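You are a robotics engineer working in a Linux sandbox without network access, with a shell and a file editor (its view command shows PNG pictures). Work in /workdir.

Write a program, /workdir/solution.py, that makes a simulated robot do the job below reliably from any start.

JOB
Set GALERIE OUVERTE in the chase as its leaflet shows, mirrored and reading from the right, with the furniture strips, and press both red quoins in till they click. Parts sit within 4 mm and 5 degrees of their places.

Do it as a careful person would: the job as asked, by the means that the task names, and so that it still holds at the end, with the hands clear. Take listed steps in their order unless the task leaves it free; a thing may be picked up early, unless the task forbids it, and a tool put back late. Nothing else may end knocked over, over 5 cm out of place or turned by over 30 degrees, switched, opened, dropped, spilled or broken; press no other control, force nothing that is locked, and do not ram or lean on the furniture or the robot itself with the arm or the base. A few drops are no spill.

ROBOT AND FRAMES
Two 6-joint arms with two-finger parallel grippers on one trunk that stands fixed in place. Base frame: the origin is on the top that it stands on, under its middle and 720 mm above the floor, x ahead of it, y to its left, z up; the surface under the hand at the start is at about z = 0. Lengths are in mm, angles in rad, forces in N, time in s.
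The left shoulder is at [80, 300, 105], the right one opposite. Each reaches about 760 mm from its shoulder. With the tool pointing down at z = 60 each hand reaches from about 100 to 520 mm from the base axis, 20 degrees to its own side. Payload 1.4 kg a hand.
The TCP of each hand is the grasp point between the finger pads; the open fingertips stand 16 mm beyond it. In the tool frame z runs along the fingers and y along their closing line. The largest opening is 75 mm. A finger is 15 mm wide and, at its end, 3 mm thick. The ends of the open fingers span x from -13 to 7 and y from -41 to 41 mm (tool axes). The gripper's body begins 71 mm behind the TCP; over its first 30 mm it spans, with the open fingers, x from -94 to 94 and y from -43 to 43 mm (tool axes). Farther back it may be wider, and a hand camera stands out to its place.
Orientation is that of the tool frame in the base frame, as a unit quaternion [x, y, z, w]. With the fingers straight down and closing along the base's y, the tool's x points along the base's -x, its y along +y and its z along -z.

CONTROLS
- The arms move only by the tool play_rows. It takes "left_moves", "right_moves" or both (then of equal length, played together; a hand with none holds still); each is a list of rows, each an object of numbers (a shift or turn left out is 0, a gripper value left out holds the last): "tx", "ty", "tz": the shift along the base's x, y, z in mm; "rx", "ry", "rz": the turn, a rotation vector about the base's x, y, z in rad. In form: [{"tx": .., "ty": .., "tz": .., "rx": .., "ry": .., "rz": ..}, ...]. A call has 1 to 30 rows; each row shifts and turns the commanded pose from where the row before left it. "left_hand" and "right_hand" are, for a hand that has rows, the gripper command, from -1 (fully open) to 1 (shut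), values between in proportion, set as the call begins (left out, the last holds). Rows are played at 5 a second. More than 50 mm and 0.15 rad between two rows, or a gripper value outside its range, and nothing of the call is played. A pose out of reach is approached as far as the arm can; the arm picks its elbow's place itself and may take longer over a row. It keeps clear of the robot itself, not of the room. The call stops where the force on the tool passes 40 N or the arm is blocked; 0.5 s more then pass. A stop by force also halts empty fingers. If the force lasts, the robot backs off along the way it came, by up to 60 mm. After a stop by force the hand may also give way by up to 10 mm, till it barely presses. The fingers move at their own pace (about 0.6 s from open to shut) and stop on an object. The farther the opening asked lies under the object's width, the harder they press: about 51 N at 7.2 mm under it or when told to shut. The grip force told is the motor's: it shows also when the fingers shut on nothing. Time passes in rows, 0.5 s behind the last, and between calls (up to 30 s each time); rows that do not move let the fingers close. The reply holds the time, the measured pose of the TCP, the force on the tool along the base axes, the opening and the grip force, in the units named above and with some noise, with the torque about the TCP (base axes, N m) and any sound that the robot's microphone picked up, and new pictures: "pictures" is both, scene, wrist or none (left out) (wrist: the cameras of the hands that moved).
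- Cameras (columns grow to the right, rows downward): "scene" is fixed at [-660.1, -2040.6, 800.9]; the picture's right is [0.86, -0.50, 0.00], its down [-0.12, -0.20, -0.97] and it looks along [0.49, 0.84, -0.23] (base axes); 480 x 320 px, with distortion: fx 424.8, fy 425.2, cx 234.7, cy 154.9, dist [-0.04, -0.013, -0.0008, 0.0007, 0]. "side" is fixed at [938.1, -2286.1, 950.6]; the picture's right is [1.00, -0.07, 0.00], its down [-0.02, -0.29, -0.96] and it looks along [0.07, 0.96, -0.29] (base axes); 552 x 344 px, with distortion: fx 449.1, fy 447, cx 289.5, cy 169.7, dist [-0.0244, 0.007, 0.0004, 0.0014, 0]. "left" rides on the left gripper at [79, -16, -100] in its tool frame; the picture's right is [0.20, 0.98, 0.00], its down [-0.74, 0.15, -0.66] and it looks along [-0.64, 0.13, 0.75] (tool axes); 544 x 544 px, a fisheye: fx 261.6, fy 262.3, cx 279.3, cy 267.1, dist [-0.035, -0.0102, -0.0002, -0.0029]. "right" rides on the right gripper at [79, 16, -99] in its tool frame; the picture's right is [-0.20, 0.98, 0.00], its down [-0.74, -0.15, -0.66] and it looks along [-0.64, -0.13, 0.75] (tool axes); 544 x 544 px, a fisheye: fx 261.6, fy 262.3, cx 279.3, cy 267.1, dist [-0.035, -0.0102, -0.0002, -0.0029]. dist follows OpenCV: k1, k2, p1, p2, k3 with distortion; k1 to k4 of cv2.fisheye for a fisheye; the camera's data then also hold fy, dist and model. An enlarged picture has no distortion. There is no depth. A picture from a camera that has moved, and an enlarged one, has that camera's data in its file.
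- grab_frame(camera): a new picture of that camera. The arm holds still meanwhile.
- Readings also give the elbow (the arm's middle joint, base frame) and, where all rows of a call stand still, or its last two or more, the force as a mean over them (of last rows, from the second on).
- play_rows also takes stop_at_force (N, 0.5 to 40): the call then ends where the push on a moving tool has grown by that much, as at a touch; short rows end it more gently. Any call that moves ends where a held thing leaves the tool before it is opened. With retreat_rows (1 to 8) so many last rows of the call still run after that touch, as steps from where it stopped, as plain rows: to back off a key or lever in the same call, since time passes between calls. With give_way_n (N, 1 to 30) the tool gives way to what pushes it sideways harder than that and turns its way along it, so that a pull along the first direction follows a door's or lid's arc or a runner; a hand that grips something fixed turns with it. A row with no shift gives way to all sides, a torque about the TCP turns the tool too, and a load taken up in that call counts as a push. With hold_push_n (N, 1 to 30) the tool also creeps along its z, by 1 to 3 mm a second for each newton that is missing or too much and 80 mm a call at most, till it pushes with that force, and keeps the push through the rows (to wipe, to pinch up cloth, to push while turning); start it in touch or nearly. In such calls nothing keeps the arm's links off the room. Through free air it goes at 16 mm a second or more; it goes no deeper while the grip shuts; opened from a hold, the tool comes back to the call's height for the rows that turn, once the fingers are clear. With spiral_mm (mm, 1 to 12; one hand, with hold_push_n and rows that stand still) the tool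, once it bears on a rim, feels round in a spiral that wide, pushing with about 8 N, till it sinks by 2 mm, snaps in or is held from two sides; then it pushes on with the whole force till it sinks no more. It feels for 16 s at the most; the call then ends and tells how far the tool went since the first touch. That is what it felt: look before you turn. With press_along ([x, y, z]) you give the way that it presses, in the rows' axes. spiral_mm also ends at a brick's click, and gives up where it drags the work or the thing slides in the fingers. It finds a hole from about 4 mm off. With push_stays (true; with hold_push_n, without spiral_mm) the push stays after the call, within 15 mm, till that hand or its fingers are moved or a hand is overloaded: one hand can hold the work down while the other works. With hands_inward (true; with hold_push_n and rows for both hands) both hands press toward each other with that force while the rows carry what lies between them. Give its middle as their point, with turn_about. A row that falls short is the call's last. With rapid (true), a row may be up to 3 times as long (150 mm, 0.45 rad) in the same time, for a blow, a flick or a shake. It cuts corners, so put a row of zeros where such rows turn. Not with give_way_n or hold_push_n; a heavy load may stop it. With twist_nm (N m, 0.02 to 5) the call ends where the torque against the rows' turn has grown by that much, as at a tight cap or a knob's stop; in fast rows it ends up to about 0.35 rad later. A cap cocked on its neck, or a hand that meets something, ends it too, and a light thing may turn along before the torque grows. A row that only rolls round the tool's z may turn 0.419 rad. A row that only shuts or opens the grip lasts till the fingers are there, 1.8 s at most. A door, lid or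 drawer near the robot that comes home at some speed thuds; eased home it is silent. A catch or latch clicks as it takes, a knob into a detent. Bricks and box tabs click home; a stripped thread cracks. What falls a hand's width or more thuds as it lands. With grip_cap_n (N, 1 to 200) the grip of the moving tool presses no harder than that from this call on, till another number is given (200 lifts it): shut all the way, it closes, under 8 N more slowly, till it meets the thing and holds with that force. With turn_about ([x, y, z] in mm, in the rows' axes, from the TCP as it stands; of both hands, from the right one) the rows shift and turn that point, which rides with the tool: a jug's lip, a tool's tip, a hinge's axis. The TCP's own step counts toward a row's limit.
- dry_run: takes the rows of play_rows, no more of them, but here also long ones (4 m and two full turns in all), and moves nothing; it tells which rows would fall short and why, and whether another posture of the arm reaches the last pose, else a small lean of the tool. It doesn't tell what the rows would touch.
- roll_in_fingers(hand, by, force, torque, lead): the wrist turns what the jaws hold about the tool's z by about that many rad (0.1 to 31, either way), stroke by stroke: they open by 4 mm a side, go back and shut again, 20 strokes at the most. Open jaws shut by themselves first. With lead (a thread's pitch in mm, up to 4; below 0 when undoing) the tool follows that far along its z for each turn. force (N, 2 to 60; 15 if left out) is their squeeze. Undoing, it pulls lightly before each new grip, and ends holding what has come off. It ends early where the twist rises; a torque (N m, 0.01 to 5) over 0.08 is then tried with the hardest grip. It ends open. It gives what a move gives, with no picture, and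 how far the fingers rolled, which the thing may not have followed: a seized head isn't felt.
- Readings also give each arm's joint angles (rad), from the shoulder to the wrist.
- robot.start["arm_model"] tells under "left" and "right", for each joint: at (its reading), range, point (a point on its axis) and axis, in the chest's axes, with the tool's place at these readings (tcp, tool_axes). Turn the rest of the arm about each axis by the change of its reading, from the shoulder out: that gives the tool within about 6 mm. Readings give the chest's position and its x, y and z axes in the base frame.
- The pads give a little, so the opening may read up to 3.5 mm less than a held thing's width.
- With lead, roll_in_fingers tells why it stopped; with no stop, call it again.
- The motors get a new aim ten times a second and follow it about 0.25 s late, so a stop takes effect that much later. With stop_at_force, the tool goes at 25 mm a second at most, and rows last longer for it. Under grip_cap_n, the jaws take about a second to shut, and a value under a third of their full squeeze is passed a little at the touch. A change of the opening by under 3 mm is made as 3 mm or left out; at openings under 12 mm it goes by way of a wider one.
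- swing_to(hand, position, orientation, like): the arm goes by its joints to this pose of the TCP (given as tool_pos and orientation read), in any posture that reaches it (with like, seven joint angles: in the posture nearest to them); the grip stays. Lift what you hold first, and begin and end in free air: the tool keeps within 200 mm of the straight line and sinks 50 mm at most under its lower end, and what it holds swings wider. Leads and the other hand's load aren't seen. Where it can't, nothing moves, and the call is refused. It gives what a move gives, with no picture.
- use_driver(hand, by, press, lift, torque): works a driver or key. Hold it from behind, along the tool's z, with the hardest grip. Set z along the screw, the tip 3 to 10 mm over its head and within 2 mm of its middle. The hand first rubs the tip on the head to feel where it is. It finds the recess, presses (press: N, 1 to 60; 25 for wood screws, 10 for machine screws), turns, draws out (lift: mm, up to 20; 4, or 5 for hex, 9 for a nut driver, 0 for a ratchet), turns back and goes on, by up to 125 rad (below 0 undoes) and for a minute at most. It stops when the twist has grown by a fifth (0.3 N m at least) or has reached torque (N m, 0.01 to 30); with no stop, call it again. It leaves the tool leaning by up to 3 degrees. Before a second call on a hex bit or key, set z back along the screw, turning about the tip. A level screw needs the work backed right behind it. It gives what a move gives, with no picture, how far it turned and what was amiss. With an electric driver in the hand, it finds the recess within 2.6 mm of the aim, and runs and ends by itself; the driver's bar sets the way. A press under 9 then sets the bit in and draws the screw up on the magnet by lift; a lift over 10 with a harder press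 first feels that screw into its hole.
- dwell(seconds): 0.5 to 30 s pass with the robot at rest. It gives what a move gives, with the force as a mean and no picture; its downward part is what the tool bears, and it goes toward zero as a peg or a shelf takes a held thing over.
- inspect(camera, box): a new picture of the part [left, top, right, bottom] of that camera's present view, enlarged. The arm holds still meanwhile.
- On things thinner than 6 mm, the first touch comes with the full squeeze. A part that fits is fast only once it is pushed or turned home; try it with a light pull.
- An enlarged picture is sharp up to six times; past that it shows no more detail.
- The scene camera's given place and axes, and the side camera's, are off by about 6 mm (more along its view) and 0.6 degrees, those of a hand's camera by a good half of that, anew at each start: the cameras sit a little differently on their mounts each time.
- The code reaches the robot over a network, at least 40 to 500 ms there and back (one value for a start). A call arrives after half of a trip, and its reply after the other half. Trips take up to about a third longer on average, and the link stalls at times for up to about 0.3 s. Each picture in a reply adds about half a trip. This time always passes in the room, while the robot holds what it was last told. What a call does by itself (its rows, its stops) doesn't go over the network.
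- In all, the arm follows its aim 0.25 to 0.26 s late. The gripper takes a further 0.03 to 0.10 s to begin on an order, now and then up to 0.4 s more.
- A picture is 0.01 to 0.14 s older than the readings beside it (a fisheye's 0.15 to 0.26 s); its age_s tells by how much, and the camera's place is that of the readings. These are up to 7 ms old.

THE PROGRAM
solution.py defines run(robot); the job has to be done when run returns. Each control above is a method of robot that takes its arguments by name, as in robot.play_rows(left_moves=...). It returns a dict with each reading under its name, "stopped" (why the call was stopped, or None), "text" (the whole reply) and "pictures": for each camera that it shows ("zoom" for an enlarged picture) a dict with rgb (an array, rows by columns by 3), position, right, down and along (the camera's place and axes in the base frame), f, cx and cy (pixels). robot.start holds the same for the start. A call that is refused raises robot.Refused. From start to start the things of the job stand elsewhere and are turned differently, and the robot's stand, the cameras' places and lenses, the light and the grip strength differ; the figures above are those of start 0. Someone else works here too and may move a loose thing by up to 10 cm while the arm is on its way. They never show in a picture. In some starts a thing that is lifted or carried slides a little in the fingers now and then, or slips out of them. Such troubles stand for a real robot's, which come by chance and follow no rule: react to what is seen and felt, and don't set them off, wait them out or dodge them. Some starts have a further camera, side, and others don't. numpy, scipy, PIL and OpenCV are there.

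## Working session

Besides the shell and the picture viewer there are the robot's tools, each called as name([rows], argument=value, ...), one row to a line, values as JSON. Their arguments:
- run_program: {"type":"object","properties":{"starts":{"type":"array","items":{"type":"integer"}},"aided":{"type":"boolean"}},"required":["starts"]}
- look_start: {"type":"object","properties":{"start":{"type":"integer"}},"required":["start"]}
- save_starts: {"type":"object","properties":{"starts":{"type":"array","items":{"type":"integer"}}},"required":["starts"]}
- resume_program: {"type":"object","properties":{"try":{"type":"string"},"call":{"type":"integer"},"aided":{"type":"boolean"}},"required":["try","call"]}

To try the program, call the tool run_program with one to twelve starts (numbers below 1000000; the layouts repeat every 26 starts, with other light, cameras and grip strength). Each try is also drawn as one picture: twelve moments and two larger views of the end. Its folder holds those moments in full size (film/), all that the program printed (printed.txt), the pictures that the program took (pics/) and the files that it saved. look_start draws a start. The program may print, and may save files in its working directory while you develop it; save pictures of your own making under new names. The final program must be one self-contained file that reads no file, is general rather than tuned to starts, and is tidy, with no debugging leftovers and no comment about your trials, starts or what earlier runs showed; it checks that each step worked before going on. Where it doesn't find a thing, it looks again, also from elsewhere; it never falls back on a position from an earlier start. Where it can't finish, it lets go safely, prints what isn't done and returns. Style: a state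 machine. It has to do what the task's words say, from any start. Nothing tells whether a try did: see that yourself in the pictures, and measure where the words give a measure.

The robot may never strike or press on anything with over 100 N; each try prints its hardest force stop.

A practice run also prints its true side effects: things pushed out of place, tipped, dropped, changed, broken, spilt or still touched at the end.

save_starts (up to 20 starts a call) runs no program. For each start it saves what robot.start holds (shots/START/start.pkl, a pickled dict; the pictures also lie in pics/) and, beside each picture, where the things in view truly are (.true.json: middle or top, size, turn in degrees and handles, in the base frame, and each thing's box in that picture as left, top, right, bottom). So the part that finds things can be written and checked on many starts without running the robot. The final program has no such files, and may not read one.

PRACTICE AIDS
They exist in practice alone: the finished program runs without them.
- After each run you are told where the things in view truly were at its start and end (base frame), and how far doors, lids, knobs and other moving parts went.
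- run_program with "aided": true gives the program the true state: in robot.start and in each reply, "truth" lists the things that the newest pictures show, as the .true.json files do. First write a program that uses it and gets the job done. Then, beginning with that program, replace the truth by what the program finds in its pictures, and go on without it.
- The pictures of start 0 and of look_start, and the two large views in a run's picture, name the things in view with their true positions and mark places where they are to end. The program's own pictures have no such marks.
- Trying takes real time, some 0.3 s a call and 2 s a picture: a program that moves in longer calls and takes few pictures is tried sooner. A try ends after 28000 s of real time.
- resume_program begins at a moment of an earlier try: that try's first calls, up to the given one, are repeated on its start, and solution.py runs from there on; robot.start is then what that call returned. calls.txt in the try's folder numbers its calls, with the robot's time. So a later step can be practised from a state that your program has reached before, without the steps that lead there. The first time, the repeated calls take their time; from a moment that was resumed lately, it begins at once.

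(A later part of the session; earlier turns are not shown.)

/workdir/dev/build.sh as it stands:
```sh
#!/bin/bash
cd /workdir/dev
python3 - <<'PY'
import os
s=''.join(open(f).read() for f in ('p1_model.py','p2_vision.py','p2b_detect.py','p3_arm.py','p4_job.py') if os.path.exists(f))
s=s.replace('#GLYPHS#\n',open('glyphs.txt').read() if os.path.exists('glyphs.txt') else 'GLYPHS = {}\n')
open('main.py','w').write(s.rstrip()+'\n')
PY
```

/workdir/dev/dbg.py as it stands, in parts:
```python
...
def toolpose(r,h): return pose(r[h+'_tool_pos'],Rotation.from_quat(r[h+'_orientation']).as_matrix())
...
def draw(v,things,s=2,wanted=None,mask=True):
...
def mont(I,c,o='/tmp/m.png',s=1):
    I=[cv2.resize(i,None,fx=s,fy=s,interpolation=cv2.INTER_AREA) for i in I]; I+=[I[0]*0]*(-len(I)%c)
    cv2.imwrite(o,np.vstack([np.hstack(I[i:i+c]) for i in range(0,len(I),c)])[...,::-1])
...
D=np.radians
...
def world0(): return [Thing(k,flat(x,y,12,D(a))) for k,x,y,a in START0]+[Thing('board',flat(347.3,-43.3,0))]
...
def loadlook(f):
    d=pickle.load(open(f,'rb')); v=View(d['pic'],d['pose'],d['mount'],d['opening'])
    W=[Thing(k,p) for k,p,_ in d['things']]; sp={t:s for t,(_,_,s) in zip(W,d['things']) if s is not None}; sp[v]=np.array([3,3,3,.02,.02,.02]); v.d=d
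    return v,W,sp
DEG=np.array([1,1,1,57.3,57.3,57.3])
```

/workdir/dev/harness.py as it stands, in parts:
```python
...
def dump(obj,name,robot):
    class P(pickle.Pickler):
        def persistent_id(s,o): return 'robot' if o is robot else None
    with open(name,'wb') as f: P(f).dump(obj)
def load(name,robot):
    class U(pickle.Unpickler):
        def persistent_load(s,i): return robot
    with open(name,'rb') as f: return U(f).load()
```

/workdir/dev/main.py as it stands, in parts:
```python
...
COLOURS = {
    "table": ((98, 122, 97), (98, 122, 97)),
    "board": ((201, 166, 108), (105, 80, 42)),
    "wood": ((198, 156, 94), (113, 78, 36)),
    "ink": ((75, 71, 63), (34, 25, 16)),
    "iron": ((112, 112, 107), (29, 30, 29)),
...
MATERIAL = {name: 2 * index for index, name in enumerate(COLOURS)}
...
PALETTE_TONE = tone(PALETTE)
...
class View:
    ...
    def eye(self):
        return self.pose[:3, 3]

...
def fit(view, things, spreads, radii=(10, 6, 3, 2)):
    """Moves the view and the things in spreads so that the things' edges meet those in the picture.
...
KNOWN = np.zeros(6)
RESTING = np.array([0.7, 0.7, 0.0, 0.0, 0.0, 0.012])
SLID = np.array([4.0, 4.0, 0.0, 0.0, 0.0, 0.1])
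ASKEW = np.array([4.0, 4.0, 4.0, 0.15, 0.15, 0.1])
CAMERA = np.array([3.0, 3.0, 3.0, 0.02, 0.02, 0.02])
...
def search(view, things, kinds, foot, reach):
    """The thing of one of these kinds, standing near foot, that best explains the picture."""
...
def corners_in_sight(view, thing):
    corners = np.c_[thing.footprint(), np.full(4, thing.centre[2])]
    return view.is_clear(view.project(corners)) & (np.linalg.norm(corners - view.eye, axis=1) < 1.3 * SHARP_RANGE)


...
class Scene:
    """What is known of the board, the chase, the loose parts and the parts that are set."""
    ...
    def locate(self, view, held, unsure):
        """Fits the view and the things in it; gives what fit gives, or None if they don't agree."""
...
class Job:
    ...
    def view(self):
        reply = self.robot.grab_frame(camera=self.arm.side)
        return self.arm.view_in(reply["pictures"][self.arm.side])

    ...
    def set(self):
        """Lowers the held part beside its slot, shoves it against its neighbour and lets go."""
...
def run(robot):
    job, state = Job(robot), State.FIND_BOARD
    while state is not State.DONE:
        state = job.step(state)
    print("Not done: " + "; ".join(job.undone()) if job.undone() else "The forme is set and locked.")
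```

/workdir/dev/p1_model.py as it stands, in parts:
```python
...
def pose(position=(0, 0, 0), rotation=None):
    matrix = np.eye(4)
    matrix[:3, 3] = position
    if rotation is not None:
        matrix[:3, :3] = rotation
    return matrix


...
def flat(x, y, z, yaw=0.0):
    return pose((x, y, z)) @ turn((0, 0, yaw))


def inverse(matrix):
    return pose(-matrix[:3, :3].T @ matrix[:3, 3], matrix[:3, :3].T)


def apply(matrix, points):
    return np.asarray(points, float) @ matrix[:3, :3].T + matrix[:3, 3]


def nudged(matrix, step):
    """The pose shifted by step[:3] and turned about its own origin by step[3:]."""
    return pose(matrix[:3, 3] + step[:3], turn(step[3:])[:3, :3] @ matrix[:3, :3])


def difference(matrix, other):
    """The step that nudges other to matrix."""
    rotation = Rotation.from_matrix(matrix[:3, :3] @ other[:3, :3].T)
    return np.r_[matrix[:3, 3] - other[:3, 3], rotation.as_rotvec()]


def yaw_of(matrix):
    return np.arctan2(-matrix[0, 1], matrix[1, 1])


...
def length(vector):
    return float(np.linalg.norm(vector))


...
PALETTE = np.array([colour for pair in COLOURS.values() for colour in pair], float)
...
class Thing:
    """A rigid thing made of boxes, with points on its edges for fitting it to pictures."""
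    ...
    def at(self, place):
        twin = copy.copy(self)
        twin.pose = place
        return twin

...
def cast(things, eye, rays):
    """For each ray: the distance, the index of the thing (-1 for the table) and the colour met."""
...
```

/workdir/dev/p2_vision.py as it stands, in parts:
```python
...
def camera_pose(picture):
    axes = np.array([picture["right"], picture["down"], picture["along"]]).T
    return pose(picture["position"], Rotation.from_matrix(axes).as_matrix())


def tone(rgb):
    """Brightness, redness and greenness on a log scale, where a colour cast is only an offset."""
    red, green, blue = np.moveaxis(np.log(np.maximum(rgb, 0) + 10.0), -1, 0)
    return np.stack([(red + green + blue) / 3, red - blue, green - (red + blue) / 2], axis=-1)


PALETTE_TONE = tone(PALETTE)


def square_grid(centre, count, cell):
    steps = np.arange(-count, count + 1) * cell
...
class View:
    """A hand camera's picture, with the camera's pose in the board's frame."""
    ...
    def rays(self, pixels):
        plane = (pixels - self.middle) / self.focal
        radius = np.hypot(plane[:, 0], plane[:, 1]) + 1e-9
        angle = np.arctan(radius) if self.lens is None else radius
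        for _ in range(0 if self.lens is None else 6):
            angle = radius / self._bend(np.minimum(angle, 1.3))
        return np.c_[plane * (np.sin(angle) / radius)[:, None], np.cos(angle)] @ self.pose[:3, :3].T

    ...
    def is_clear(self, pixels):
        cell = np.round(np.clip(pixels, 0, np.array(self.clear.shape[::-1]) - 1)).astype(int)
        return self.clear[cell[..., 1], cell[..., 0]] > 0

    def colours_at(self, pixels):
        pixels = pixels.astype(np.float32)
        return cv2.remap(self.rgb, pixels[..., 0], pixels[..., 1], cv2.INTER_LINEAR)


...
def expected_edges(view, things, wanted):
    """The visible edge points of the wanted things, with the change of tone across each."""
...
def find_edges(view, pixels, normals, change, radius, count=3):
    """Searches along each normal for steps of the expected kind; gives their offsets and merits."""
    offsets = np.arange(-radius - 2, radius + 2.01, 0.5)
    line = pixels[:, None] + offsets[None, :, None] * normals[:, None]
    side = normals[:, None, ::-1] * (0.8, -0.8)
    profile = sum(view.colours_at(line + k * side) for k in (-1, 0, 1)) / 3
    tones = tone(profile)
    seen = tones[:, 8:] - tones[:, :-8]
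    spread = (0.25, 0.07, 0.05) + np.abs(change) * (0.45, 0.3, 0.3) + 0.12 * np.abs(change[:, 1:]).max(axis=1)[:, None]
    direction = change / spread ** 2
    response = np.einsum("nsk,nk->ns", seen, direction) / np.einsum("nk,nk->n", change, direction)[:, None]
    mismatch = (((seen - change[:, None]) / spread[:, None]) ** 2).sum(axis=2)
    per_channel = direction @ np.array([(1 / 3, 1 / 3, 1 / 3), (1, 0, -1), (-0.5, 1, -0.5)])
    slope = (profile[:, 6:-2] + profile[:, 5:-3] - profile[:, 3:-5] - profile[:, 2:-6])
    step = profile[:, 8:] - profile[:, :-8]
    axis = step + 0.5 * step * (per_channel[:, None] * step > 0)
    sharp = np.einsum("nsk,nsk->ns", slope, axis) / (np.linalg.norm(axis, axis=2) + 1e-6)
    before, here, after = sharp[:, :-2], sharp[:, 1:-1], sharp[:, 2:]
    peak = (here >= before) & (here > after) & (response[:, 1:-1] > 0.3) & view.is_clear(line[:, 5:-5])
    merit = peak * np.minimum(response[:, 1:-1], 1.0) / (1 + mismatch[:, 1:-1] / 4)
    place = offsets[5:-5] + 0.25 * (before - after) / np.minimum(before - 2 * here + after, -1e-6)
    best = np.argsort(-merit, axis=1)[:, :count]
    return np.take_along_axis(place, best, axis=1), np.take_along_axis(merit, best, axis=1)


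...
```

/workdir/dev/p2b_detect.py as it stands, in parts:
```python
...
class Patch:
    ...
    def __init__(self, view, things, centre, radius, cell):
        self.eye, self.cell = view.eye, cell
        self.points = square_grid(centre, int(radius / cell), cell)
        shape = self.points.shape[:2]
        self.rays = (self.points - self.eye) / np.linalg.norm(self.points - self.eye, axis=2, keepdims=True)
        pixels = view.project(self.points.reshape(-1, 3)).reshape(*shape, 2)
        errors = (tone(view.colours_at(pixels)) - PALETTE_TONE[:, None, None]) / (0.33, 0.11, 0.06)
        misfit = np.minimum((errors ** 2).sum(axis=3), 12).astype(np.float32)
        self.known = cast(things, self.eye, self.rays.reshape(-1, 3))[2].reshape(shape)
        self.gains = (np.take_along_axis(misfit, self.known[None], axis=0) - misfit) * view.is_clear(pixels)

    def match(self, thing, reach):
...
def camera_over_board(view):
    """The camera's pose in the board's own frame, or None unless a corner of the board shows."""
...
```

View /tmp/m.png

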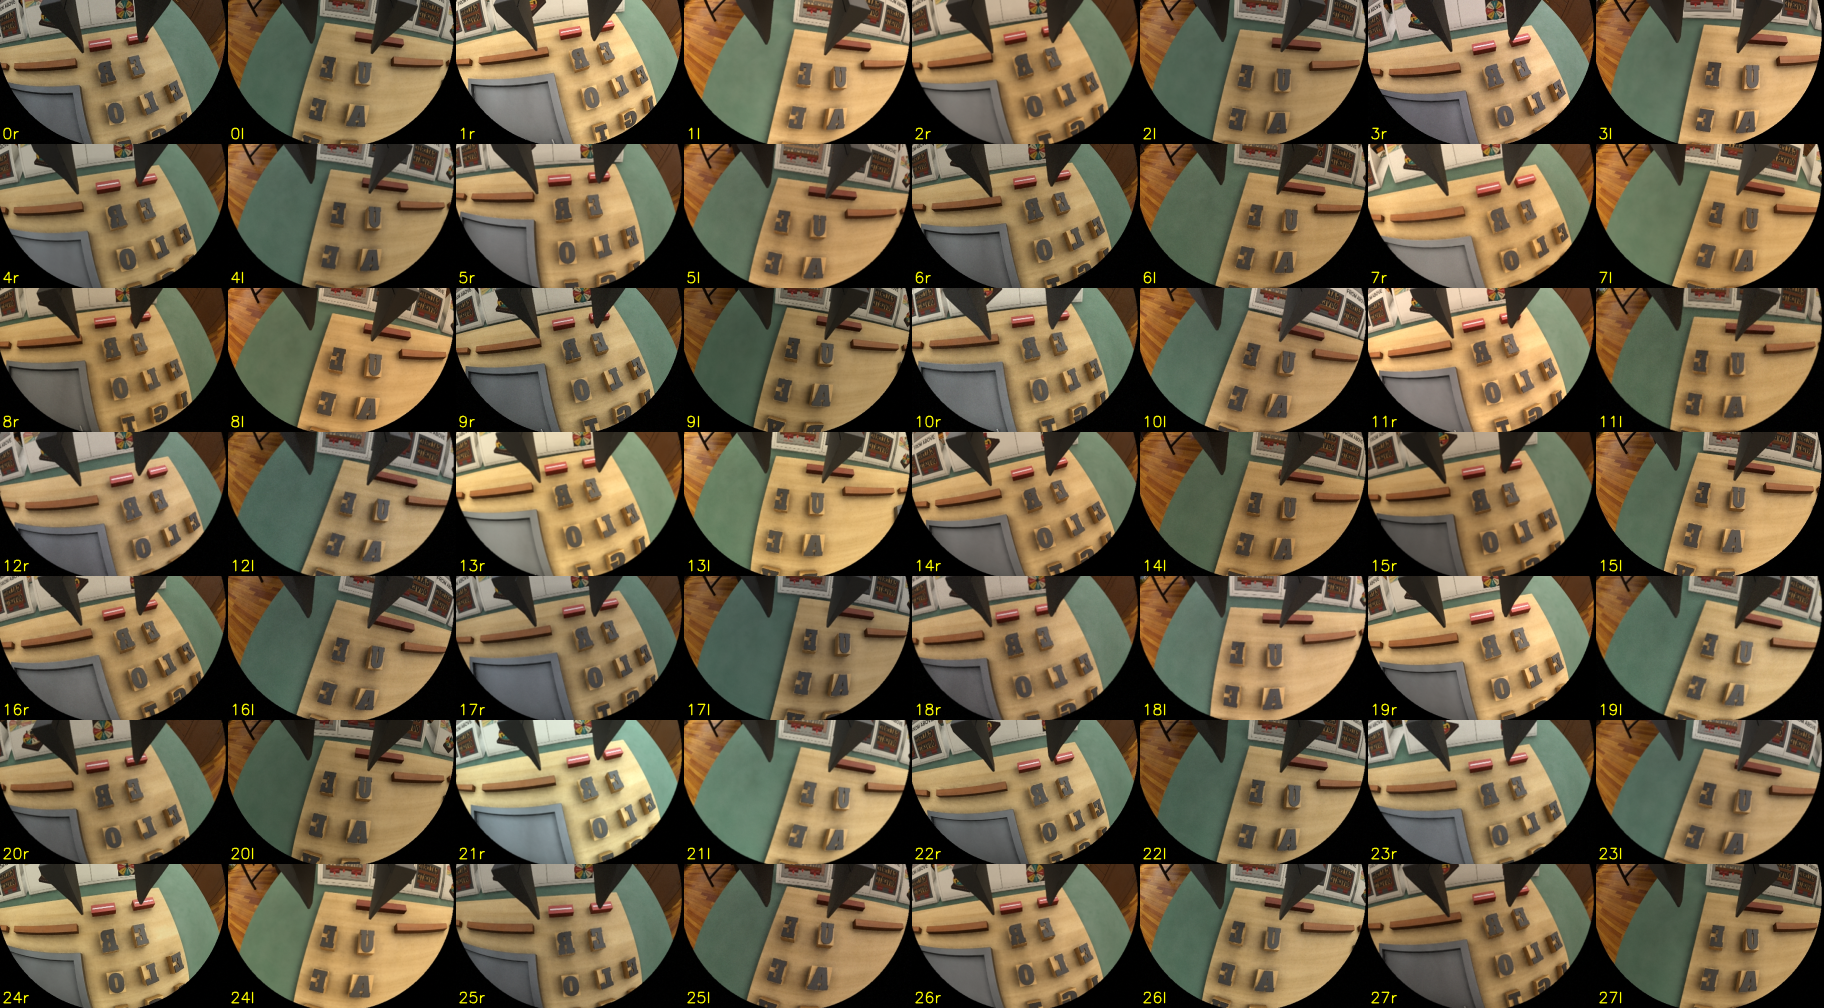

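```bash
cd /workdir/dev && cat > t_col.py <<'EOF'
from dbg import *
import json,glob
def trueworld(s):
    for f in glob.glob('/workdir/shots/%d/pics/*.true.json'%s):
        j=json.load(open(f))
        for t in (j if isinstance(j,list) else j['things']):
            if 'chase' in t['name']: tr=t
    c=tr['centre']; F=flat(c[0],c[1],0,D(tr['yaw']+90))@inverse(flat(288,-114,0))
    W=world0()
    for t in W: t.pose=F@t.pose
    return W
if __name__=='__main__':
  out={}
  for s in range(28):
    st=pickle.load(open('/workdir/shots/%d/start.pkl'%s,'rb')); W=trueworld(s)
    for h in('right','left'):
        p=st['pictures'][h]; C=camera_pose(p); m=inverse(toolpose(st,h))@C; v=View(p,C,m,75)
        gain=v.rgb[400,270]/np.maximum(p['rgb'][400,270],1)
        sp={t:RESTING*2 for t in W}; sp[v]=3*CAMERA
        q=fit(v,W,sp,(30,24,18,12,7,4,2)); n=sum(a.sight for a in q.values()); sh=sum(a.sight*a.share for a in q.values())/n
        yy,xx=np.nonzero(v.clear); rays=v.rays(np.c_[xx,yy].astype(float)); d,o,c=cast(W,v.eye,rays)
        P=v.eye+d[:,None]*rays; ok=(d<330)&(P[:,0]<500)&(np.abs(P[:,1]+45)<470)
        lab=np.full(v.clear.shape,-1); lab[yy[ok],xx[ok]]=c[ok]; med={}
        for name,i in [(k+sfx,MATERIAL[k]+j) for k in MATERIAL for j,sfx in((0,''),(1,'_s'))]:
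            mk=cv2.erode(np.uint8(lab==i),np.ones((5,5)))>0
            if mk.sum()>20: med[name]=np.median(p['rgb'][mk],axis=0)
        out[s,h]=med
        print(s,h[0],'%.2f'%sh,'wb',(med['board']*gain).round(),*['%s %s'%(k,med[k].astype(int)) for k in('board','table','iron','ink') if k in med])
  pickle.dump(out,open('/tmp/cols.pkl','wb'))
EOF
python3 t_col.py
```

```text
0 r 0.97 wb [195. 161. 104.] board [163 138  96] table [ 98 121 104] iron [92 96 98] ink [74 73 70]
0 l 0.87 wb [197. 162. 105.] board [166 139  94] table [75 96 80] ink [67 65 60]
1 r 0.97 wb [192. 158. 102.] board [222 183 124] table [135 157 130] iron [135 134 131] ink [112 105  97]
1 l 0.91 wb [197. 163. 105.] board [217 172 113] table [110 129 104] ink [97 87 78]
2 r 0.92 wb [194. 160. 103.] board [183 143  91] table [108 122  97] iron [119 113 107] ink [79 70 61]
2 l 0.90 wb [197. 162. 105.] board [158 128  85] table [79 97 82] ink [62 58 54]
3 r 0.94 wb [194. 159. 103.] board [200 161 114] table [128 147 131] iron [106 103 108] ink [97 89 89]
3 l 0.89 wb [198. 163. 105.] board [207 164 109] table [ 93 111  91] ink [84 76 70]
4 r 0.92 wb [195. 161. 104.] board [162 137  92] table [ 94 116  97] iron [ 99 101 102] ink [71 68 64]
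4 l 0.89 wb [195. 161. 105.] board [156 129  87] table [ 79 100  85] ink [63 60 57]
5 r 0.98 wb [194. 160. 104.] board [185 150 100] table [114 134 110] iron [114 113 111] ink [83 77 70]
5 l 0.86 wb [198. 162. 105.] board [181 141  91] table [ 93 109  89] ink [75 67 60]
6 r 0.92 wb [192. 159. 102.] board [165 137  91] table [ 95 115  94] iron [98 99 97] ink [75 71 66]
6 l 0.91 wb [197. 162. 105.] board [169 133  84] table [ 84 101  79] ink [70 63 56]
7 r 0.91 wb [194. 160. 103.] board [212 166 105] table [118 131 102] iron [141 133 125] ink [94 82 71]
7 l 0.87 wb [197. 162. 104.] board [192 148  90] table [101 116  89] ink [84 73 62]
8 r 0.90 wb [191. 158. 102.] board [170 135  82] table [102 116  88] iron [101  96  87] ink [78 71 60]
8 l 0.89 wb [197. 162. 105.] board [198 151  92] table [ 93 107  80] ink [82 71 60]
9 r 0.95 wb [191. 158. 102.] board [167 142  96] table [105 129 109] iron [93 96 97] ink [80 79 74]
9 l 0.93 wb [195. 161. 102.] board [152 125  80] table [67 85 68] ink [57 54 49]
10 r 0.89 wb [194. 159. 104.] board [182 151 102] table [110 133 111] iron [111 114 114] ink [87 84 78]
10 l 0.89 wb [198. 163. 105.] board [170 134  89] table [ 86 106  89] ink [71 65 61]
11 r 0.96 wb [191. 157. 101.] board [227 177 115] table [138 153 124] iron [135 126 121] ink [104  91  82]
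11 l 0.85 wb [198. 162. 105.] board [179 140  88] table [83 99 77] ink [73 65 57]
12 r 0.96 wb [192. 158. 102.] board [182 150 106] table [104 124 109] iron [ 98  98 102] ink [84 80 79]
12 l 0.89 wb [196. 162. 105.] board [168 142 101] table [ 77 100  88] ink [73 71 71]
13 r 0.90 wb [195. 159. 103.] board [216 176 112] table [132 152 119] iron [143 141 130] ink [94 86 74]
13 l 0.88 wb [197. 162. 104.] board [209 170 106] table [103 125  96] ink [87 80 69]
14 r 0.92 wb [192. 157. 102.] board [185 146  94] table [112 127 102] iron [108 104 100] ink [85 76 68]
14 l 0.89 wb [197. 162. 105.] board [167 129  79] table [80 94 73] ink [69 61 52]
15 r 0.94 wb [193. 159. 102.] board [169 132  83] table [108 122  97] iron [87 83 78] ink [78 69 61]
15 l 0.89 wb [196. 161. 103.] board [194 154  99] table [ 86 103  83] ink [87 79 71]
16 r 0.96 wb [193. 160. 103.] board [175 142  93] table [ 99 118  95] iron [103 102 100] ink [83 78 70]
16 l 0.91 wb [197. 163. 106.] board [156 128  87] table [74 94 81] ink [63 60 58]
17 r 0.95 wb [193. 159. 103.] board [155 131  93] table [ 84 105  92] iron [ 96 100 106] ink [71 69 68]
17 l 0.92 wb [197. 162. 104.] board [144 120  84] table [73 94 83] ink [59 58 58]
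18 r 0.95 wb [196. 161. 104.] board [171 137  94] table [109 126 107] iron [92 89 90] ink [77 70 66]
18 l 0.86 wb [197. 162. 104.] board [200 161 113] table [ 94 114 100] ink [80 73 71]
19 r 0.92 wb [194. 160. 103.] board [211 170 114] table [131 151 126] iron [107 104 101] ink [101  93  86]
19 l 0.90 wb [198. 163. 106.] board [194 162 112] table [ 87 110  93] ink [84 81 76]
20 r 0.95 wb [196.   0.   0.] board [165 136  91] table [ 99 121 100] iron [90 91 91] ink [71 68 63]
20 l 0.88 wb [194. 160. 102.] board [154 127  82] table [67 84 67] ink [64 61 55]
21 r 0.95 wb [196. 160. 104.] board [216 198 143] table [128 166 146] iron [126 140 144] ink [106 112 109]
21 l 0.89 wb [199. 164. 105.] board [200 168 116] table [100 128 107] ink [90 88 83]
22 r 0.95 wb [193. 160. 103.] board [178 150 102] table [105 128 108] iron [93 96 95] ink [82 80 76]
22 l 0.92 wb [197. 162. 105.] board [166 139  95] table [75 96 81] ink [69 67 63]
23 r 0.92 wb [193. 159. 102.] board [183 154 107] table [111 135 117] iron [106 109 112] ink [83 81 78]
23 l 0.90 wb [198. 163. 105.] board [170 139  96] table [ 83 105  90] ink [69 66 63]
24 r 0.96 wb [195. 160. 103.] board [191 162 107] table [121 145 119] iron [103 106 102] ink [84 81 73]
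24 l 0.87 wb [197. 163. 104.] board [205 164 103] table [ 99 118  91] ink [85 77 66]
25 r 0.93 wb [196. 162. 105.] board [161 135  93] table [ 98 120 103] iron [85 87 88] ink [68 66 63]
25 l 0.88 wb [196. 162. 105.] board [168 134  90] table [78 95 79] ink [71 65 61]
26 r 0.96 wb [195. 161. 104.] board [177 143  94] table [110 127 105] iron [103 101  98] ink [76 70 64]
26 l 0.88 wb [196. 163. 104.] board [177 148  99] table [ 79 101  84] ink [69 66 62]
27 r 0.97 wb [192. 159. 102.] board [159 127  82] table [ 99 114  92] iron [86 83 80] ink [79 72 65]
27 l 0.91 wb [196. 162. 104.] board [163 131  84] table [74 90 72] ink [69 64 58]
```

```bash
cd /workdir/dev && cat > t_b.py <<'EOF'
from dbg import *
import glob
I=[]
for f in sorted(glob.glob('../runs/017_start21/l*.pkl')):
    v,W,sp=loadlook(f)
    print(f,(v.rgb[400,270]/v.picture['rgb'][400,270]))
    g,b=search(v,[],['board'],(*v.eye[:2],0),450); print(g,b.pose[:2,3],np.degrees(yaw_of(b.pose)))
    q=fit(v,[b],{v:np.array([0,0,8,.07,.07,0]),b:5*SLID},(30,20,12,8,5,3,2)); print(q[b],b.pose[:2,3],corners_in_sight(v,b))
    v.picture=dict(v.picture,rgb=np.clip(v.rgb,0,255).astype(np.uint8))
    I.append(draw(v,[b],1))
mont(I,4,s=0.8)
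EOF
python3 t_b.py
```

```text
../runs/017_start21/l002.pkl [0.95 0.85 0.75]
840614.8 [ 473.71 -115.96] -28.499999999999968
Found(sight=np.float64(223.24831943289365), share=np.float64(0.06714386470508958), both_ways=np.float64(0.030974658141002424)) [ 466.19 -115.55] [False  True False False]
../runs/017_start21/l004.pkl [0.93 0.83 0.74]
826546.6 [ 533.33 -125.16] -35.24999999999997
Found(sight=np.float64(108.02922370960366), share=np.float64(0.11407520733661622), both_ways=np.float64(0.09830210656921001)) [ 533.   -122.87] [False  True False False]
../runs/017_start21/l006.pkl [0.87 0.78 0.69]
781364.25 [ 525.01 -117.95] -32.249999999999964
Found(sight=np.float64(154.2835381718971), share=np.float64(0.05240338119271895), both_ways=np.float64(0.04510289699578906)) [ 521.66 -123.3 ] [False  True False False]
../runs/017_start21/l008.pkl [0.95 0.85 0.76]
1.0018496e+06 [335.   -93.29] 1.5000000000000508
Found(sight=np.float64(148.46615885981933), share=np.float64(0.9185099480989303), both_ways=np.float64(0.7290619324969084)) [344.11 -84.66] [False False False False]
```

```bash
cd /workdir/dev && cat > t_e.py <<'EOF'
from dbg import *
I=[]
for f in ('../runs/017_start1/l272.pkl','../runs/017_start2/l285.pkl'):
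    v,W,sp=loadlook(f); sp[W[-1]]=ASKEW; p0=W[-1].pose
    q=fit(v,W,sp,(12,7,4,2)); print(q[W[-1]],difference(W[-1].pose,p0)*DEG)
    im=draw(v,W,6,wanted=[W[-1]],mask=False); I.append(im[300*6:480*6,250*6:370*6])
    o,lw,P,px,n,ch,w=expected_edges(v,W,[W[-1]]); pl,me=find_edges(v,px,n,ch,2)
    for k in range(0,len(o),9):
        L=apply(inverse(W[-1].pose),P[k]); prof=v.colours_at((px[k]+np.arange(-4,5)[:,None]*n[k])[None])[0]
        print(L.round(),ch[k].round(1),pl[k,0].round(1),me[k,0].round(2),prof[:,0].astype(int))
mont(I,2)
EOF
python3 t_e.py
```

```text
Found(sight=np.float64(67.46721061547963), share=np.float64(0.48375381536234247), both_ways=np.float64(0.48375381536234247)) [-0.51  0.03 -0.84  1.6   1.39  1.19]
[ -6. -93.  16.] [0.2 0.1 0.2] -1.0 0.36 [144 141 138 117  60  97 155 161 161]
[ -9. -93.  11.] [-0.9  0.4  0.2] -1.4 0.39 [142 140 126  85  62  79 106 127 144]
[  9. -44.  16.] [ 0.3 -0.1 -0.1] 0.8 0.47 [141 124  86  66  66  81  92  96 100]
[  8. -26.  16.] [ 0.3 -0.1 -0.1] 0.1 0.49 [127 103  64  59  72  83  89  95 102]
[ 8. -8. 16.] [ 0.3 -0.1 -0.1] 0.4 0.7 [ 99 103  87  79  82  91  94  98 102]
[ 8. 10. 16.] [ 0.3 -0.1 -0.1] -0.3 0.3 [ 93  92  77  78  86  92  97  99 103]
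[ 8. 28. 16.] [ 0.3 -0.1 -0.1] -0.4 0.87 [67 64 61 68 79 87 89 91 93]
[-8. -6. 16.] [ 1.1 -0.3 -0. ] -2.3 -0.0 [ 56  54  50  48  55  94 124 134 135]
[ -8. -24.  16.] [ 1.1 -0.3 -0. ] 4030735.5 -0.0 [ 52  46  39  44  66 102 139 142 140]
[ -8. -42.  16.] [ 1.1 -0.3 -0. ] 9017221.5 -0.0 [ 54  39  38  47  74 120 140 143 141]
[ -8. -61.  16.] [ 1.1 -0.3 -0. ] 16977788.5 -0.0 [ 53  47  49  65 101 140 155 154 153]
[ -8. -79.  16.] [ 1.1 -0.3 -0. ] -0.5 0.18 [ 42  40  48  73 126 152 155 154 156]
[-9. 12.  0.] [-1.2  1.1  0. ] 1.5 0.29 [64 61 59 58 59 56 50 49 57]
Found(sight=np.float64(55.34494306418966), share=np.float64(0.42180805999048443), both_ways=np.float64(0.42180805999048443)) [-0.44 -0.   -0.14  0.15 -0.44 -0.08]
[ -6. -93.  16.] [0.2 0.1 0.2] -1.7 0.59 [132 129 116  95  97 123 138 142 144]
[  8. -91.  16.] [ 0.3 -0.1 -0.1] -1.0 0.26 [116  67  59  74  87  96 102 109 116]
[  8. -73.  16.] [ 0.3 -0.1 -0.1] -1.1 0.36 [ 75  56  56  67  78  85  92  99 105]
[  8. -54.  16.] [ 0.3 -0.1 -0.1] -0.5 0.57 [91 70 60 66 74 79 86 91 97]
[  8. -36.  16.] [ 0.3 -0.1 -0.1] -0.2 0.55 [110  87  70  72  81  87  90  93  95]
[  8. -18.  16.] [ 0.3 -0.1 -0.1] 0.4 0.74 [113  91  70  65  71  81  87  90  94]
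[ 8. -0. 16.] [ 0.3 -0.1 -0.1] -0.1 0.6 [94 74 56 57 68 77 82 86 90]
[ 8. 18. 16.] [ 0.3 -0.1 -0.1] -0.3 0.74 [46 48 50 55 67 77 82 87 90]
[-8. -2. 16.] [ 1.1 -0.3 -0. ] -1.8 -0.0 [ 51  47  43  41  45  62  86 107 116]
[ -8. -20.  16.] [ 1.1 -0.3 -0. ] -2.0 -0.0 [ 55  53  49  45  50  65  92 115 127]
[ -8. -38.  16.] [ 1.1 -0.3 -0. ] -1.8 -0.0 [ 51  49  44  40  41  57  83 107 123]
[ -8. -56.  16.] [ 1.1 -0.3 -0. ] -1.6 -0.0 [ 58  56  51  44  44  57  83 113 132]
[ -8. -75.  16.] [ 1.1 -0.3 -0. ] -1.8 -0.0 [ 66  61  54  46  45  55  81 112 133]
[-8. 14.  0.] [-1.2  1.1  0. ] 1.1 0.3 [59 57 56 54 54 52 50 54 67]
[-8. -4.  0.] [-1.2  1.1  0. ] 1.1 0.31 [56 53 52 51 49 47 45 47 60]
[ -8. -22.   0.] [-1.2  1.1  0. ] 1.4 0.32 [60 57 55 55 53 50 47 48 56]
[ -8. -40.   0.] [-1.2  1.1  0. ] 1.5 0.34 [60 57 56 54 51 46 41 39 46]
[ -8. -59.   0.] [-1.2  1.1  0. ] -3.6 0.0 [71 67 64 62 61 56 47 40 43]
[ -8. -77.  -0.] [-1.2  1.1  0. ] -1.5 0.0 [76 74 72 69 66 61 52 44 45]
```

View /tmp/m.png

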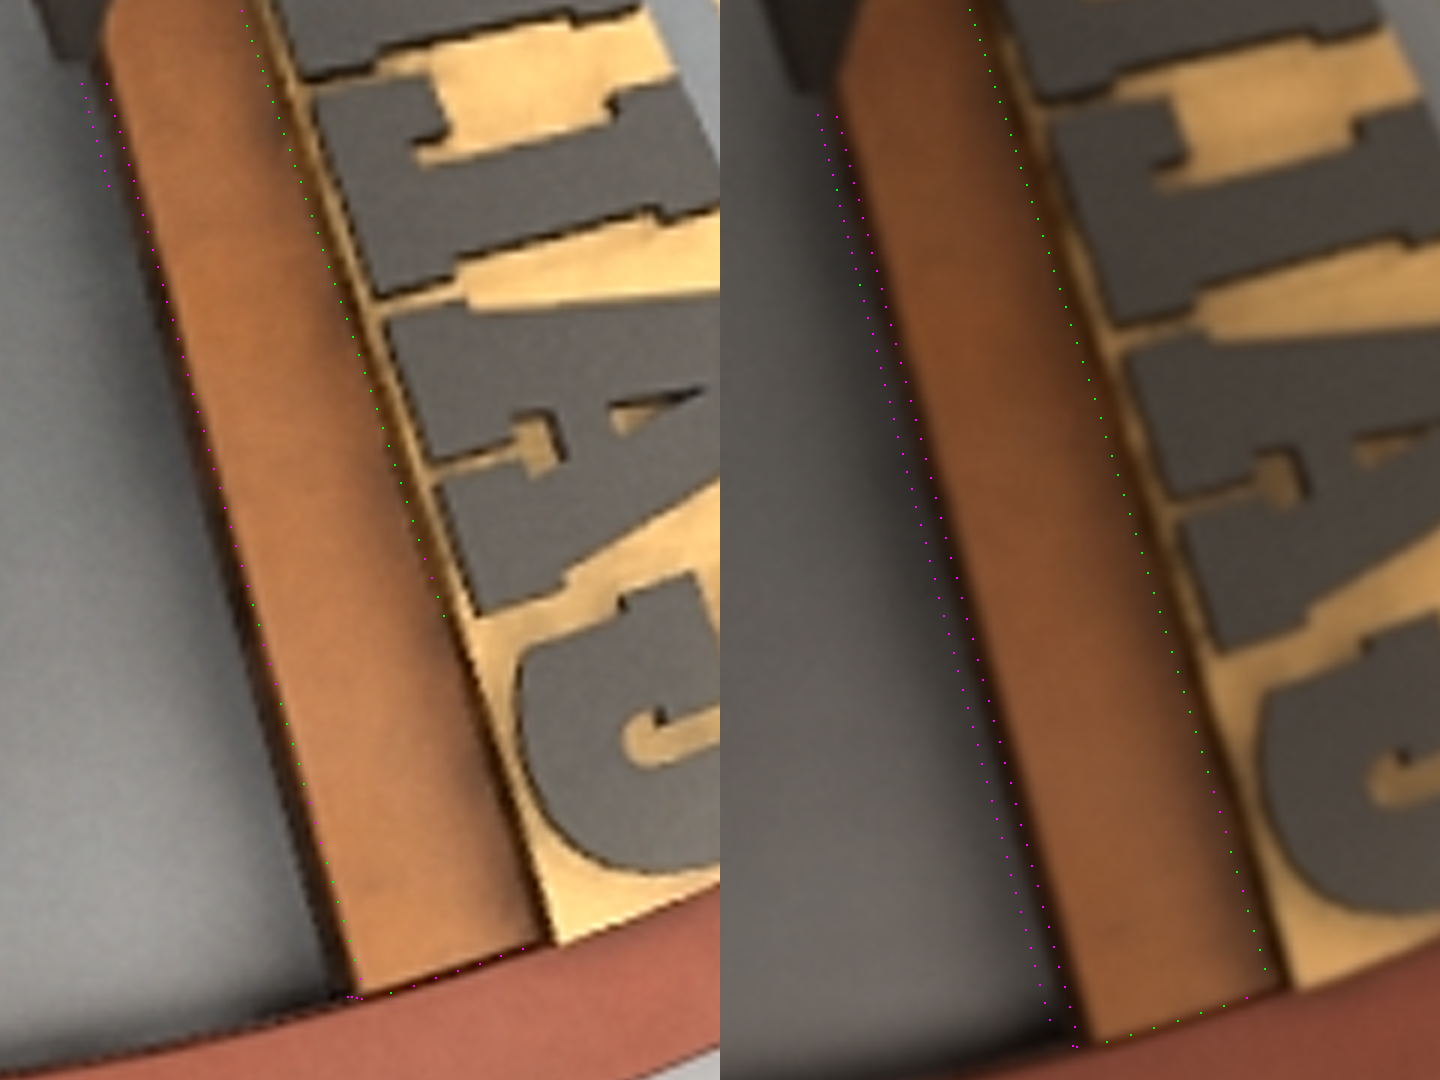

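```bash
cd /workdir/dev && cat >> dbg.py <<'EOF'
def loadscene(f):
    v,W,sp=loadlook(f); d=v.d
    if not W: return None
    sc=Scene(W[0]); ch=[t for t in W if t.kind=='chase']
    if ch: sc.chase=ch[0]; i=W.index(sc.chase); sc.loose=W[1:i]; sc.set=W[i+1:]
    else: sc.loose=W[1:]
    return v,sc,([Thing(*d['held'])] if d['held'] else [])
EOF
cat > t_edges.py <<'EOF'
from dbg import *
import glob,collections
names=[k+s for k in COLOURS for s in('','_s')]
DT=PALETTE_TONE[None,:]-PALETTE_TONE[:,None]
R=collections.defaultdict(list)
for run,upto in(('016_start0',999),('017_start1',273),('017_start2',286)):
  for f in sorted(glob.glob('../runs/%s/l*.pkl'%run))[6:]:
    if int(f[-7:-4])>upto: break
    v,sc,held=loadscene(f)
    q=sc.locate(v,held,{t:SLID for t in sc.set[-1:]})
    if held: fit(v,sc.things+held,{v:KNOWN,held[0]:ASKEW})
    near=[t for t in sc.things+held if length(t.centre-v.eye)<260 or t.kind=='board']
    o,lw,P,px,n,ch,w=expected_edges(v,sc.things+held,near)
    col=cast(sc.things+held,v.eye,np.vstack([v.rays(px+s*n) for s in(-1.6,1.6)]))[2].reshape(2,-1)
    T=tone(v.colours_at(px[:,None]+np.array([-2,2])[None,:,None]*n[:,None]))
    inch=np.array([t in sc.set for t in near])[o]
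    for a,b,t,c in zip(*col,T,inch):
        if a>b: a,b,t=b,a,t[::-1]
        R[a,b,c].append(t[1]-t[0])
for (a,b,c),r in sorted(R.items()):
    r=np.array(r)
    if len(r)>500:
        m=np.median(r,0); s=1.48*np.median(np.abs(r-m),0)
        print('%-14s %-14s %s n%6d'%(names[a],names[b],'in ' if c else '   ',len(r)),'exp',DT[a,b],'obs',m,'sd',s)
EOF
python3 t_edges.py
```

```text
table          board              n 21768 exp [ 0.35  0.57 -0.1 ] obs [ 0.63  0.44 -0.08] sd [0.19 0.07 0.02]
table          board_s            n   950 exp [-0.35  0.78 -0.05] obs [ 0.04  0.6  -0.03] sd [0.3  0.07 0.03]
board          board_s            n   902 exp [-0.7   0.21  0.04] obs [-0.73  0.02  0.04] sd [0.19 0.1  0.02]
board          wood_s             n  7382 exp [-0.72  0.4   0.05] obs [-0.31  0.33  0.04] sd [0.26 0.11 0.02]
board          ink                n  4255 exp [-0.72 -0.43 -0.08] obs [-0.6  -0.33 -0.07] sd [0.21 0.06 0.01]
board          iron               n 23203 exp [-0.31 -0.54 -0.09] obs [-0.17 -0.44 -0.08] sd [0.17 0.06 0.01]
board          outer iron_s       n  2627 exp [-0.96  0.02 -0.01] obs [-0.41  0.01 -0.01] sd [0.13 0.05 0.02]
board          long strip         n  8163 exp [-0.4   0.31 -0.08] obs [-0.4   0.3  -0.06] sd [0.05 0.05 0.01]
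board          long strip_s       n  7474 exp [-1.5   0.58 -0.05] obs [-1.12  0.59  0.  ] sd [0.18 0.13 0.03]
board          short strip        n   942 exp [-0.6   0.22 -0.24] obs [-0.45  0.22 -0.2 ] sd [0.14 0.06 0.02]
board          quoin              n  1190 exp [-0.39  0.36 -0.48] obs [-0.38  0.34 -0.37] sd [0.06 0.06 0.03]
board          quoin_s            n  1665 exp [-1.36  0.75 -0.43] obs [-0.83  0.66 -0.22] sd [0.19 0.11 0.06]
wood           wood_s             n  3227 exp [-0.66  0.29  0.04] obs [-0.31  0.26  0.04] sd [0.32 0.13 0.03]
wood           wood_s         in  n  1572 exp [-0.66  0.29  0.04] obs [-0.8   0.26  0.  ] sd [0.49 0.19 0.05]
wood           ink                n  7844 exp [-0.66 -0.54 -0.09] obs [-0.51 -0.38 -0.07] sd [0.24 0.07 0.02]
wood           ink            in  n 21737 exp [-0.66 -0.54 -0.09] obs [-0.47 -0.39 -0.07] sd [0.23 0.06 0.02]
wood           ink_s              n  4214 exp [-1.5  -0.17 -0.09] obs [-1.01 -0.2  -0.06] sd [0.35 0.18 0.03]
wood           ink_s          in  n  6204 exp [-1.5  -0.17 -0.09] obs [-0.98 -0.24 -0.06] sd [0.3  0.13 0.03]
wood           iron           in  n  2778 exp [-0.24 -0.65 -0.1 ] obs [-0.25 -0.45 -0.07] sd [0.18 0.09 0.02]
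wood           short strip    in  n   761 exp [-0.53  0.11 -0.26] obs [-0.59  0.14 -0.19] sd [0.11 0.08 0.03]
wood_s         ink                n   841 exp [ 0.   -0.83 -0.13] obs [-0.19 -0.54 -0.09] sd [0.31 0.15 0.02]
wood_s         ink            in  n  1100 exp [ 0.   -0.83 -0.13] obs [-0.06 -0.45 -0.07] sd [0.27 0.1  0.02]
wood_s         ink_s              n  1506 exp [-0.84 -0.46 -0.12] obs [-0.48 -0.46 -0.09] sd [0.3  0.14 0.03]
wood_s         ink_s          in  n  2201 exp [-0.84 -0.46 -0.12] obs [-0.11 -0.64 -0.1 ] sd [0.34 0.22 0.05]
wood_s         iron               n   746 exp [ 0.42 -0.94 -0.14] obs [-0.05 -0.75 -0.11] sd [0.3  0.07 0.02]
wood_s         iron           in  n  1466 exp [ 0.42 -0.94 -0.14] obs [ 0.23 -0.53 -0.05] sd [0.27 0.08 0.03]
wood_s         long strip     in  n  2799 exp [ 0.33 -0.1  -0.13] obs [ 0.85 -0.5  -0.15] sd [0.25 0.18 0.05]
wood_s         short strip    in  n   746 exp [ 0.12 -0.19 -0.29] obs [ 0.07 -0.15 -0.23] sd [0.21 0.11 0.03]
ink            ink_s              n   790 exp [-0.84  0.37  0.01] obs [-0.4   0.21  0.03] sd [0.3  0.24 0.04]
ink            ink_s          in  n  1693 exp [-0.84  0.37  0.01] obs [-0.47  0.23  0.02] sd [0.34 0.25 0.04]
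ink            iron           in  n  4951 exp [ 0.41 -0.11 -0.01] obs [ 0.45 -0.09 -0.  ] sd [0.07 0.03 0.01]
ink            long strip     in  n  1271 exp [ 0.33  0.74 -0.  ] obs [ 0.13  0.56 -0.01] sd [0.09 0.07 0.02]
iron           iron_s             n 12509 exp [-1.12 -0.04  0.  ] obs [-0.91 -0.05 -0.  ] sd [0.35 0.1  0.03]
iron           outer iron_s       n  2359 exp [-0.65  0.56  0.08] obs [-0.54  0.47  0.06] sd [0.4  0.03 0.01]
iron           mark               n  7924 exp [-0.25  1.06 -0.45] obs [-0.08  0.95 -0.4 ] sd [0.09 0.17 0.07]
iron           long strip     in  n   569 exp [-0.09  0.85  0.01] obs [ 0.09  0.69 -0.  ] sd [0.33 0.09 0.02]
iron           long strip_s   in  n  1305 exp [-1.19  1.12  0.04] obs [-0.77  0.5  -0.05] sd [0.32 0.15 0.04]
iron           short strip    in  n  4853 exp [-0.29  0.76 -0.16] obs [-0.33  0.61 -0.14] sd [0.17 0.06 0.02]
iron           short strip_s  in  n  1204 exp [-1.05  0.7  -0.13] obs [-0.18  0.54 -0.12] sd [0.3  0.16 0.03]
white          quoin              n   941 exp [-0.49  0.87 -0.39] obs [-0.46  0.53 -0.21] sd [0.21 0.17 0.07]
long strip     long strip_s       n  6481 exp [-1.1   0.28  0.03] obs [-1.2   0.57  0.08] sd [0.08 0.09 0.03]
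long strip     long strip_s   in  n  1228 exp [-1.1   0.28  0.03] obs [-1.24 -0.02 -0.03] sd [0.34 0.3  0.05]
short strip    short strip_s  in  n  1559 exp [-0.76 -0.06  0.03] obs [-0.67 -0.31  0.05] sd [0.3  0.18 0.04]
quoin          quoin_s            n  1019 exp [-0.96  0.39  0.06] obs [-0.95  0.55  0.07] sd [0.12 0.11 0.05]
```

```bash
cd /workdir/dev && cat > t_fit.py <<'EOF'
from dbg import *
import glob,collections
R=collections.defaultdict(list); rng=np.random.default_rng(0)
for run,upto in(('016_start0',999),('017_start1',273),('017_start2',286)):
  calls=open('../runs/%s/printed.txt'%run).read()
  for f in sorted(glob.glob('../runs/%s/l*.pkl'%run))[6:]:
    c=int(f[-7:-4])
    if c>upto: break
    v,sc,held=loadscene(f); tag=run[-1]+':%d'%c
    if held:
        q=sc.locate(v,held,{}); t=held[0]; t.pose=v.pose@inverse(v.d['pose'])@t.pose
        axes=np.abs((v.pose@inverse(v.d['mount']))[:3,:3]); sp={v:KNOWN,t:np.r_[axes@(4,.6,4),axes@(.012,.1,.012)]}
        p0=t.pose; q=fit(v,sc.things+held,sp,(10,6,3,2)); p1=t.pose
        t.pose=nudged(p0,np.r_[axes@(2,0,-2),0,0,0]); fit(v,sc.things+held,sp,(10,6,3,2)); key='held '
    elif '== CHECK c%d '%(c-1) in calls:
        t=sc.set[-1]; P={m:m.pose for m in sc.things+[v]}; q=sc.locate(v,[],{t:ASKEW}); p1=t.pose
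        for m,p in P.items(): m.pose=p
        t.pose=nudged(t.pose,np.r_[-2,2,0,0,0,.02]); sc.locate(v,[],{t:ASKEW}); key='set '
    else: continue
    R[key+('letter' if t.is_letter else t.kind)].append((q[t].share,length((t.at(p1).centre-t.centre)),tag))
for k,r in sorted(R.items()):
    r.sort(); print('%-16s'%k,len(r),'share',np.percentile([x[0] for x in r],[10,50]),[('%.2f %s'%(x[0],x[2])) for x in r[:3]],'rep',np.percentile([x[1] for x in r],[50,90]),['%.1f %s'%x[1:] for x in sorted(r,key=lambda x:-x[1])[:3]])
EOF
python3 t_fit.py
python3 - <<'EOF'
s=open('p2_vision.py').read()
s=s.replace('''    spread = (0.25, 0.07, 0.05) + np.abs(change) * (0.45, 0.3, 0.3) + 0.12 * np.abs(change[:, 1:]).max(axis=1)[:, None]
''','''    spread = (0.25, 0.07, 0.05) + np.abs(change) @ EDGE_SCATTER
''')
s=s.replace('''PALETTE_TONE = tone(PALETTE)
''','''PALETTE_TONE = tone(PALETTE)
# How the scatter of an edge's change in brightness, redness and greenness grows with each of them.
EDGE_SCATTER = np.array([(0.45, 0.25, 0.06), (0.12, 0.42, 0.12), (0.1, 0.1, 0.4)])
''')
open('p2_vision.py','w').write(s)
EOF
./build.sh; python3 t_fit.py
```

```text
held letter      37 share [0.67 0.85] ['0.64 0:484', '0.65 0:382', '0.65 0:306'] rep [0.34 1.15] ['2.1 2:147', '2.1 1:196', '1.7 2:194']
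held long strip  5 share [0.62 0.7 ] ['0.59 2:268', '0.66 0:543', '0.70 1:257'] rep [0.2  0.92] ['1.2 1:257', '0.4 0:543', '0.2 0:259']
held quoin       2 share [0.74 0.78] ['0.73 0:592', '0.84 0:571'] rep [0.46 0.47] ['0.5 0:592', '0.4 0:571']
held short strip 6 share [0.77 0.87] ['0.75 2:44', '0.79 1:32', '0.87 1:48'] rep [0.18 0.92] ['1.6 1:32', '0.3 2:58', '0.2 1:48']
set letter       57 share [0.79 0.89] ['0.65 2:155', '0.71 2:179', '0.73 2:253'] rep [0.4  1.49] ['4.1 0:329', '3.1 2:155', '1.9 0:366']
set long strip   8 share [0.47 0.67] ['0.42 2:285', '0.48 1:272', '0.53 0:562'] rep [1.16 2.9 ] ['3.1 0:562', '2.8 1:272', '2.8 2:285']
set quoin        2 share [0.95 0.96] ['0.94 0:582', '0.97 0:600'] rep [0.44 0.5 ] ['0.5 0:582', '0.4 0:600']
set short strip  6 share [0.91 0.94] ['0.90 1:54', '0.91 2:71', '0.93 2:64'] rep [1.73 3.49] ['3.9 1:62', '3.0 2:71', '2.7 0:73']
held letter      37 share [0.68 0.83] ['0.64 0:382', '0.64 0:484', '0.66 0:421'] rep [0.23 1.26] ['2.2 2:219', '1.9 2:147', '1.7 2:194']
held long strip  5 share [0.69 0.79] ['0.64 2:268', '0.76 1:257', '0.79 0:543'] rep [0.18 0.9 ] ['1.3 1:257', '0.2 0:259', '0.2 0:528']
held quoin       2 share [0.73 0.75] ['0.73 0:592', '0.76 0:571'] rep [0.54 0.57] ['0.6 0:571', '0.5 0:592']
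held short strip 6 share [0.78 0.8 ] ['0.77 2:58', '0.79 1:32', '0.80 1:48'] rep [0.19 0.26] ['0.3 0:60', '0.2 2:58', '0.2 1:48']
set letter       57 share [0.84 0.9 ] ['0.76 2:253', '0.81 1:242', '0.81 2:179'] rep [0.37 1.55] ['6.7 1:135', '3.9 0:329', '3.5 0:148']
set long strip   8 share [0.7  0.93] ['0.69 2:278', '0.71 0:275', '0.86 1:265'] rep [0.83 2.43] ['3.2 0:275', '2.1 2:285', '1.9 0:562']
set quoin        2 share [0.99 0.99] ['0.99 0:600', '1.00 0:582'] rep [0.32 0.36] ['0.4 0:582', '0.3 0:600']
set short strip  6 share [0.87 0.94] ['0.83 2:64', '0.91 1:54', '0.93 2:71'] rep [0.92 3.38] ['3.9 1:62', '2.8 0:73', '0.9 2:71']
```

```bash
cd /workdir/dev && python3 - <<'EOF'
s=open('p2b_detect.py').read()
s=s.replace('''        self.gains = (np.take_along_axis(misfit, self.known[None], axis=0) - misfit) * view.is_clear(pixels)
''','''        # Beyond the board there may be anything, so other colours than the table's count less there.
        misfit[MATERIAL["table"]] = np.minimum(misfit[MATERIAL["table"]], 5)
        self.gains = (np.take_along_axis(misfit, self.known[None], axis=0) - misfit) * view.is_clear(pixels)
''')
open('p2b_detect.py','w').write(s)
EOF
./build.sh; cat > t_b.py <<'EOF'
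from dbg import *
from t_col import trueworld
import glob
def go(tag,v,tb):
    C=v.pose; c=camera_over_board(v)
    print(tag,'None' if c is None else (difference(tb@c,C)*DEG).round(0),end=' | ')
for f in sorted(glob.glob('../runs/017_start21/l*.pkl')): go(f[-7:-4],loadlook(f)[0],trueworld(21)[-1].pose)
print()
for s in range(28):
    st=pickle.load(open('/workdir/shots/%d/start.pkl'%s,'rb'))
    for h in('right','left'):
        p=st['pictures'][h]; C=camera_pose(p); m=inverse(toolpose(st,h))@C
        go('%d%s'%(s,h[0]),View(p,C,m,75),trueworld(s)[-1].pose)
    print()
EOF
time python3 t_b.py
```

```text
002 None | 004 [19.  3.  0.  1.  1. -1.] | 006 [ 9.  6.  0.  0.  1. -1.] | 008 None | 
0r None | 0l [-1.  9.  0. -1.  1. -2.] | 
1r None | 1l [12.  1. -0.  0. -0. -0.] | 
2r None | 2l [-11.   0.  -0.   1.  -1.   0.] | 
3r [-2. 18. -4. -1. -3. -2.] | 3l [-20.   2.  -0.   3.  -1.  -3.] | 
4r [-5. -1. -2. -1. -0. -0.] | 4l [-0.  6.  0. -1.  1. -2.] | 
5r None | 5l [16. -2. -0.  0.  0.  1.] | 
6r None | 6l [  3. -10.  -0.   2.  -1.   2.] | 
7r [ 7.  7.  2.  1.  2. -4.] | 7l [ 1. -2. -0.  1. -1.  1.] | 
8r None | 8l [ 7.  1. -0. -1.  1.  3.] | 
9r None | 9l [ 3.  7.  0. -2.  1. -1.] | 
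10r None | 10l [16. -8.  0. -2.  1.  4.] | 
11r None | 11l [-13.   1.  -1.   3.  -2.  -3.] | 
12r [10. 13. -1. -0. -1. -4.] | 12l [ 7. -6. -0.  1. -0.  3.] | 
13r None | 13l [ 3. 10.  0. -2.  2. -3.] | 
14r None | 14l [14. -7. -0.  2. -1.  2.] | 
15r None | 15l [-6. -3. -0.  1. -0. -2.] | 
16r None | 16l [10. -1. -0. -4.  3.  4.] | 
17r None | 17l [-7.  5. -0.  1. -0. -2.] | 
18r None | 18l [-8.  6. -1.  1. -1. -5.] | 
19r [ 4. -0.  3.  2.  2. -2.] | 19l [ 3. -6.  0. -0.  1.  3.] | 
20r None | 20l [-9.  5.  0. -0.  0. -3.] | 
21r [ 3.  9. -1.  0.  0. -1.] | 21l [-4.  1.  0.  0. -0.  3.] | 
22r [  1. -17.   3.   3.   4.  -1.] | 22l [-0.  1. -0.  0.  0. -1.] | 
23r [ 0.  6. -2. -1. -1. -0.] | 23l [ 4. -5.  0.  0. -0.  4.] | 
24r [ -1. -10.   1.   1.   1.   2.] | 24l [-2.  3. -0.  1. -1. -3.] | 
25r [ -8. -14.  -1.  -1.  -1.   5.] | 25l [-0.  2. -0.  1. -1. -0.] | 
26r None | 26l [ 0.  6.  0. -1.  1. -2.] | 
27r None | 27l [ 4. -1.  0.  1. -1. -1.] | 
real	0m19.902s
user	0m19.639s
sys	0m0.378s
```

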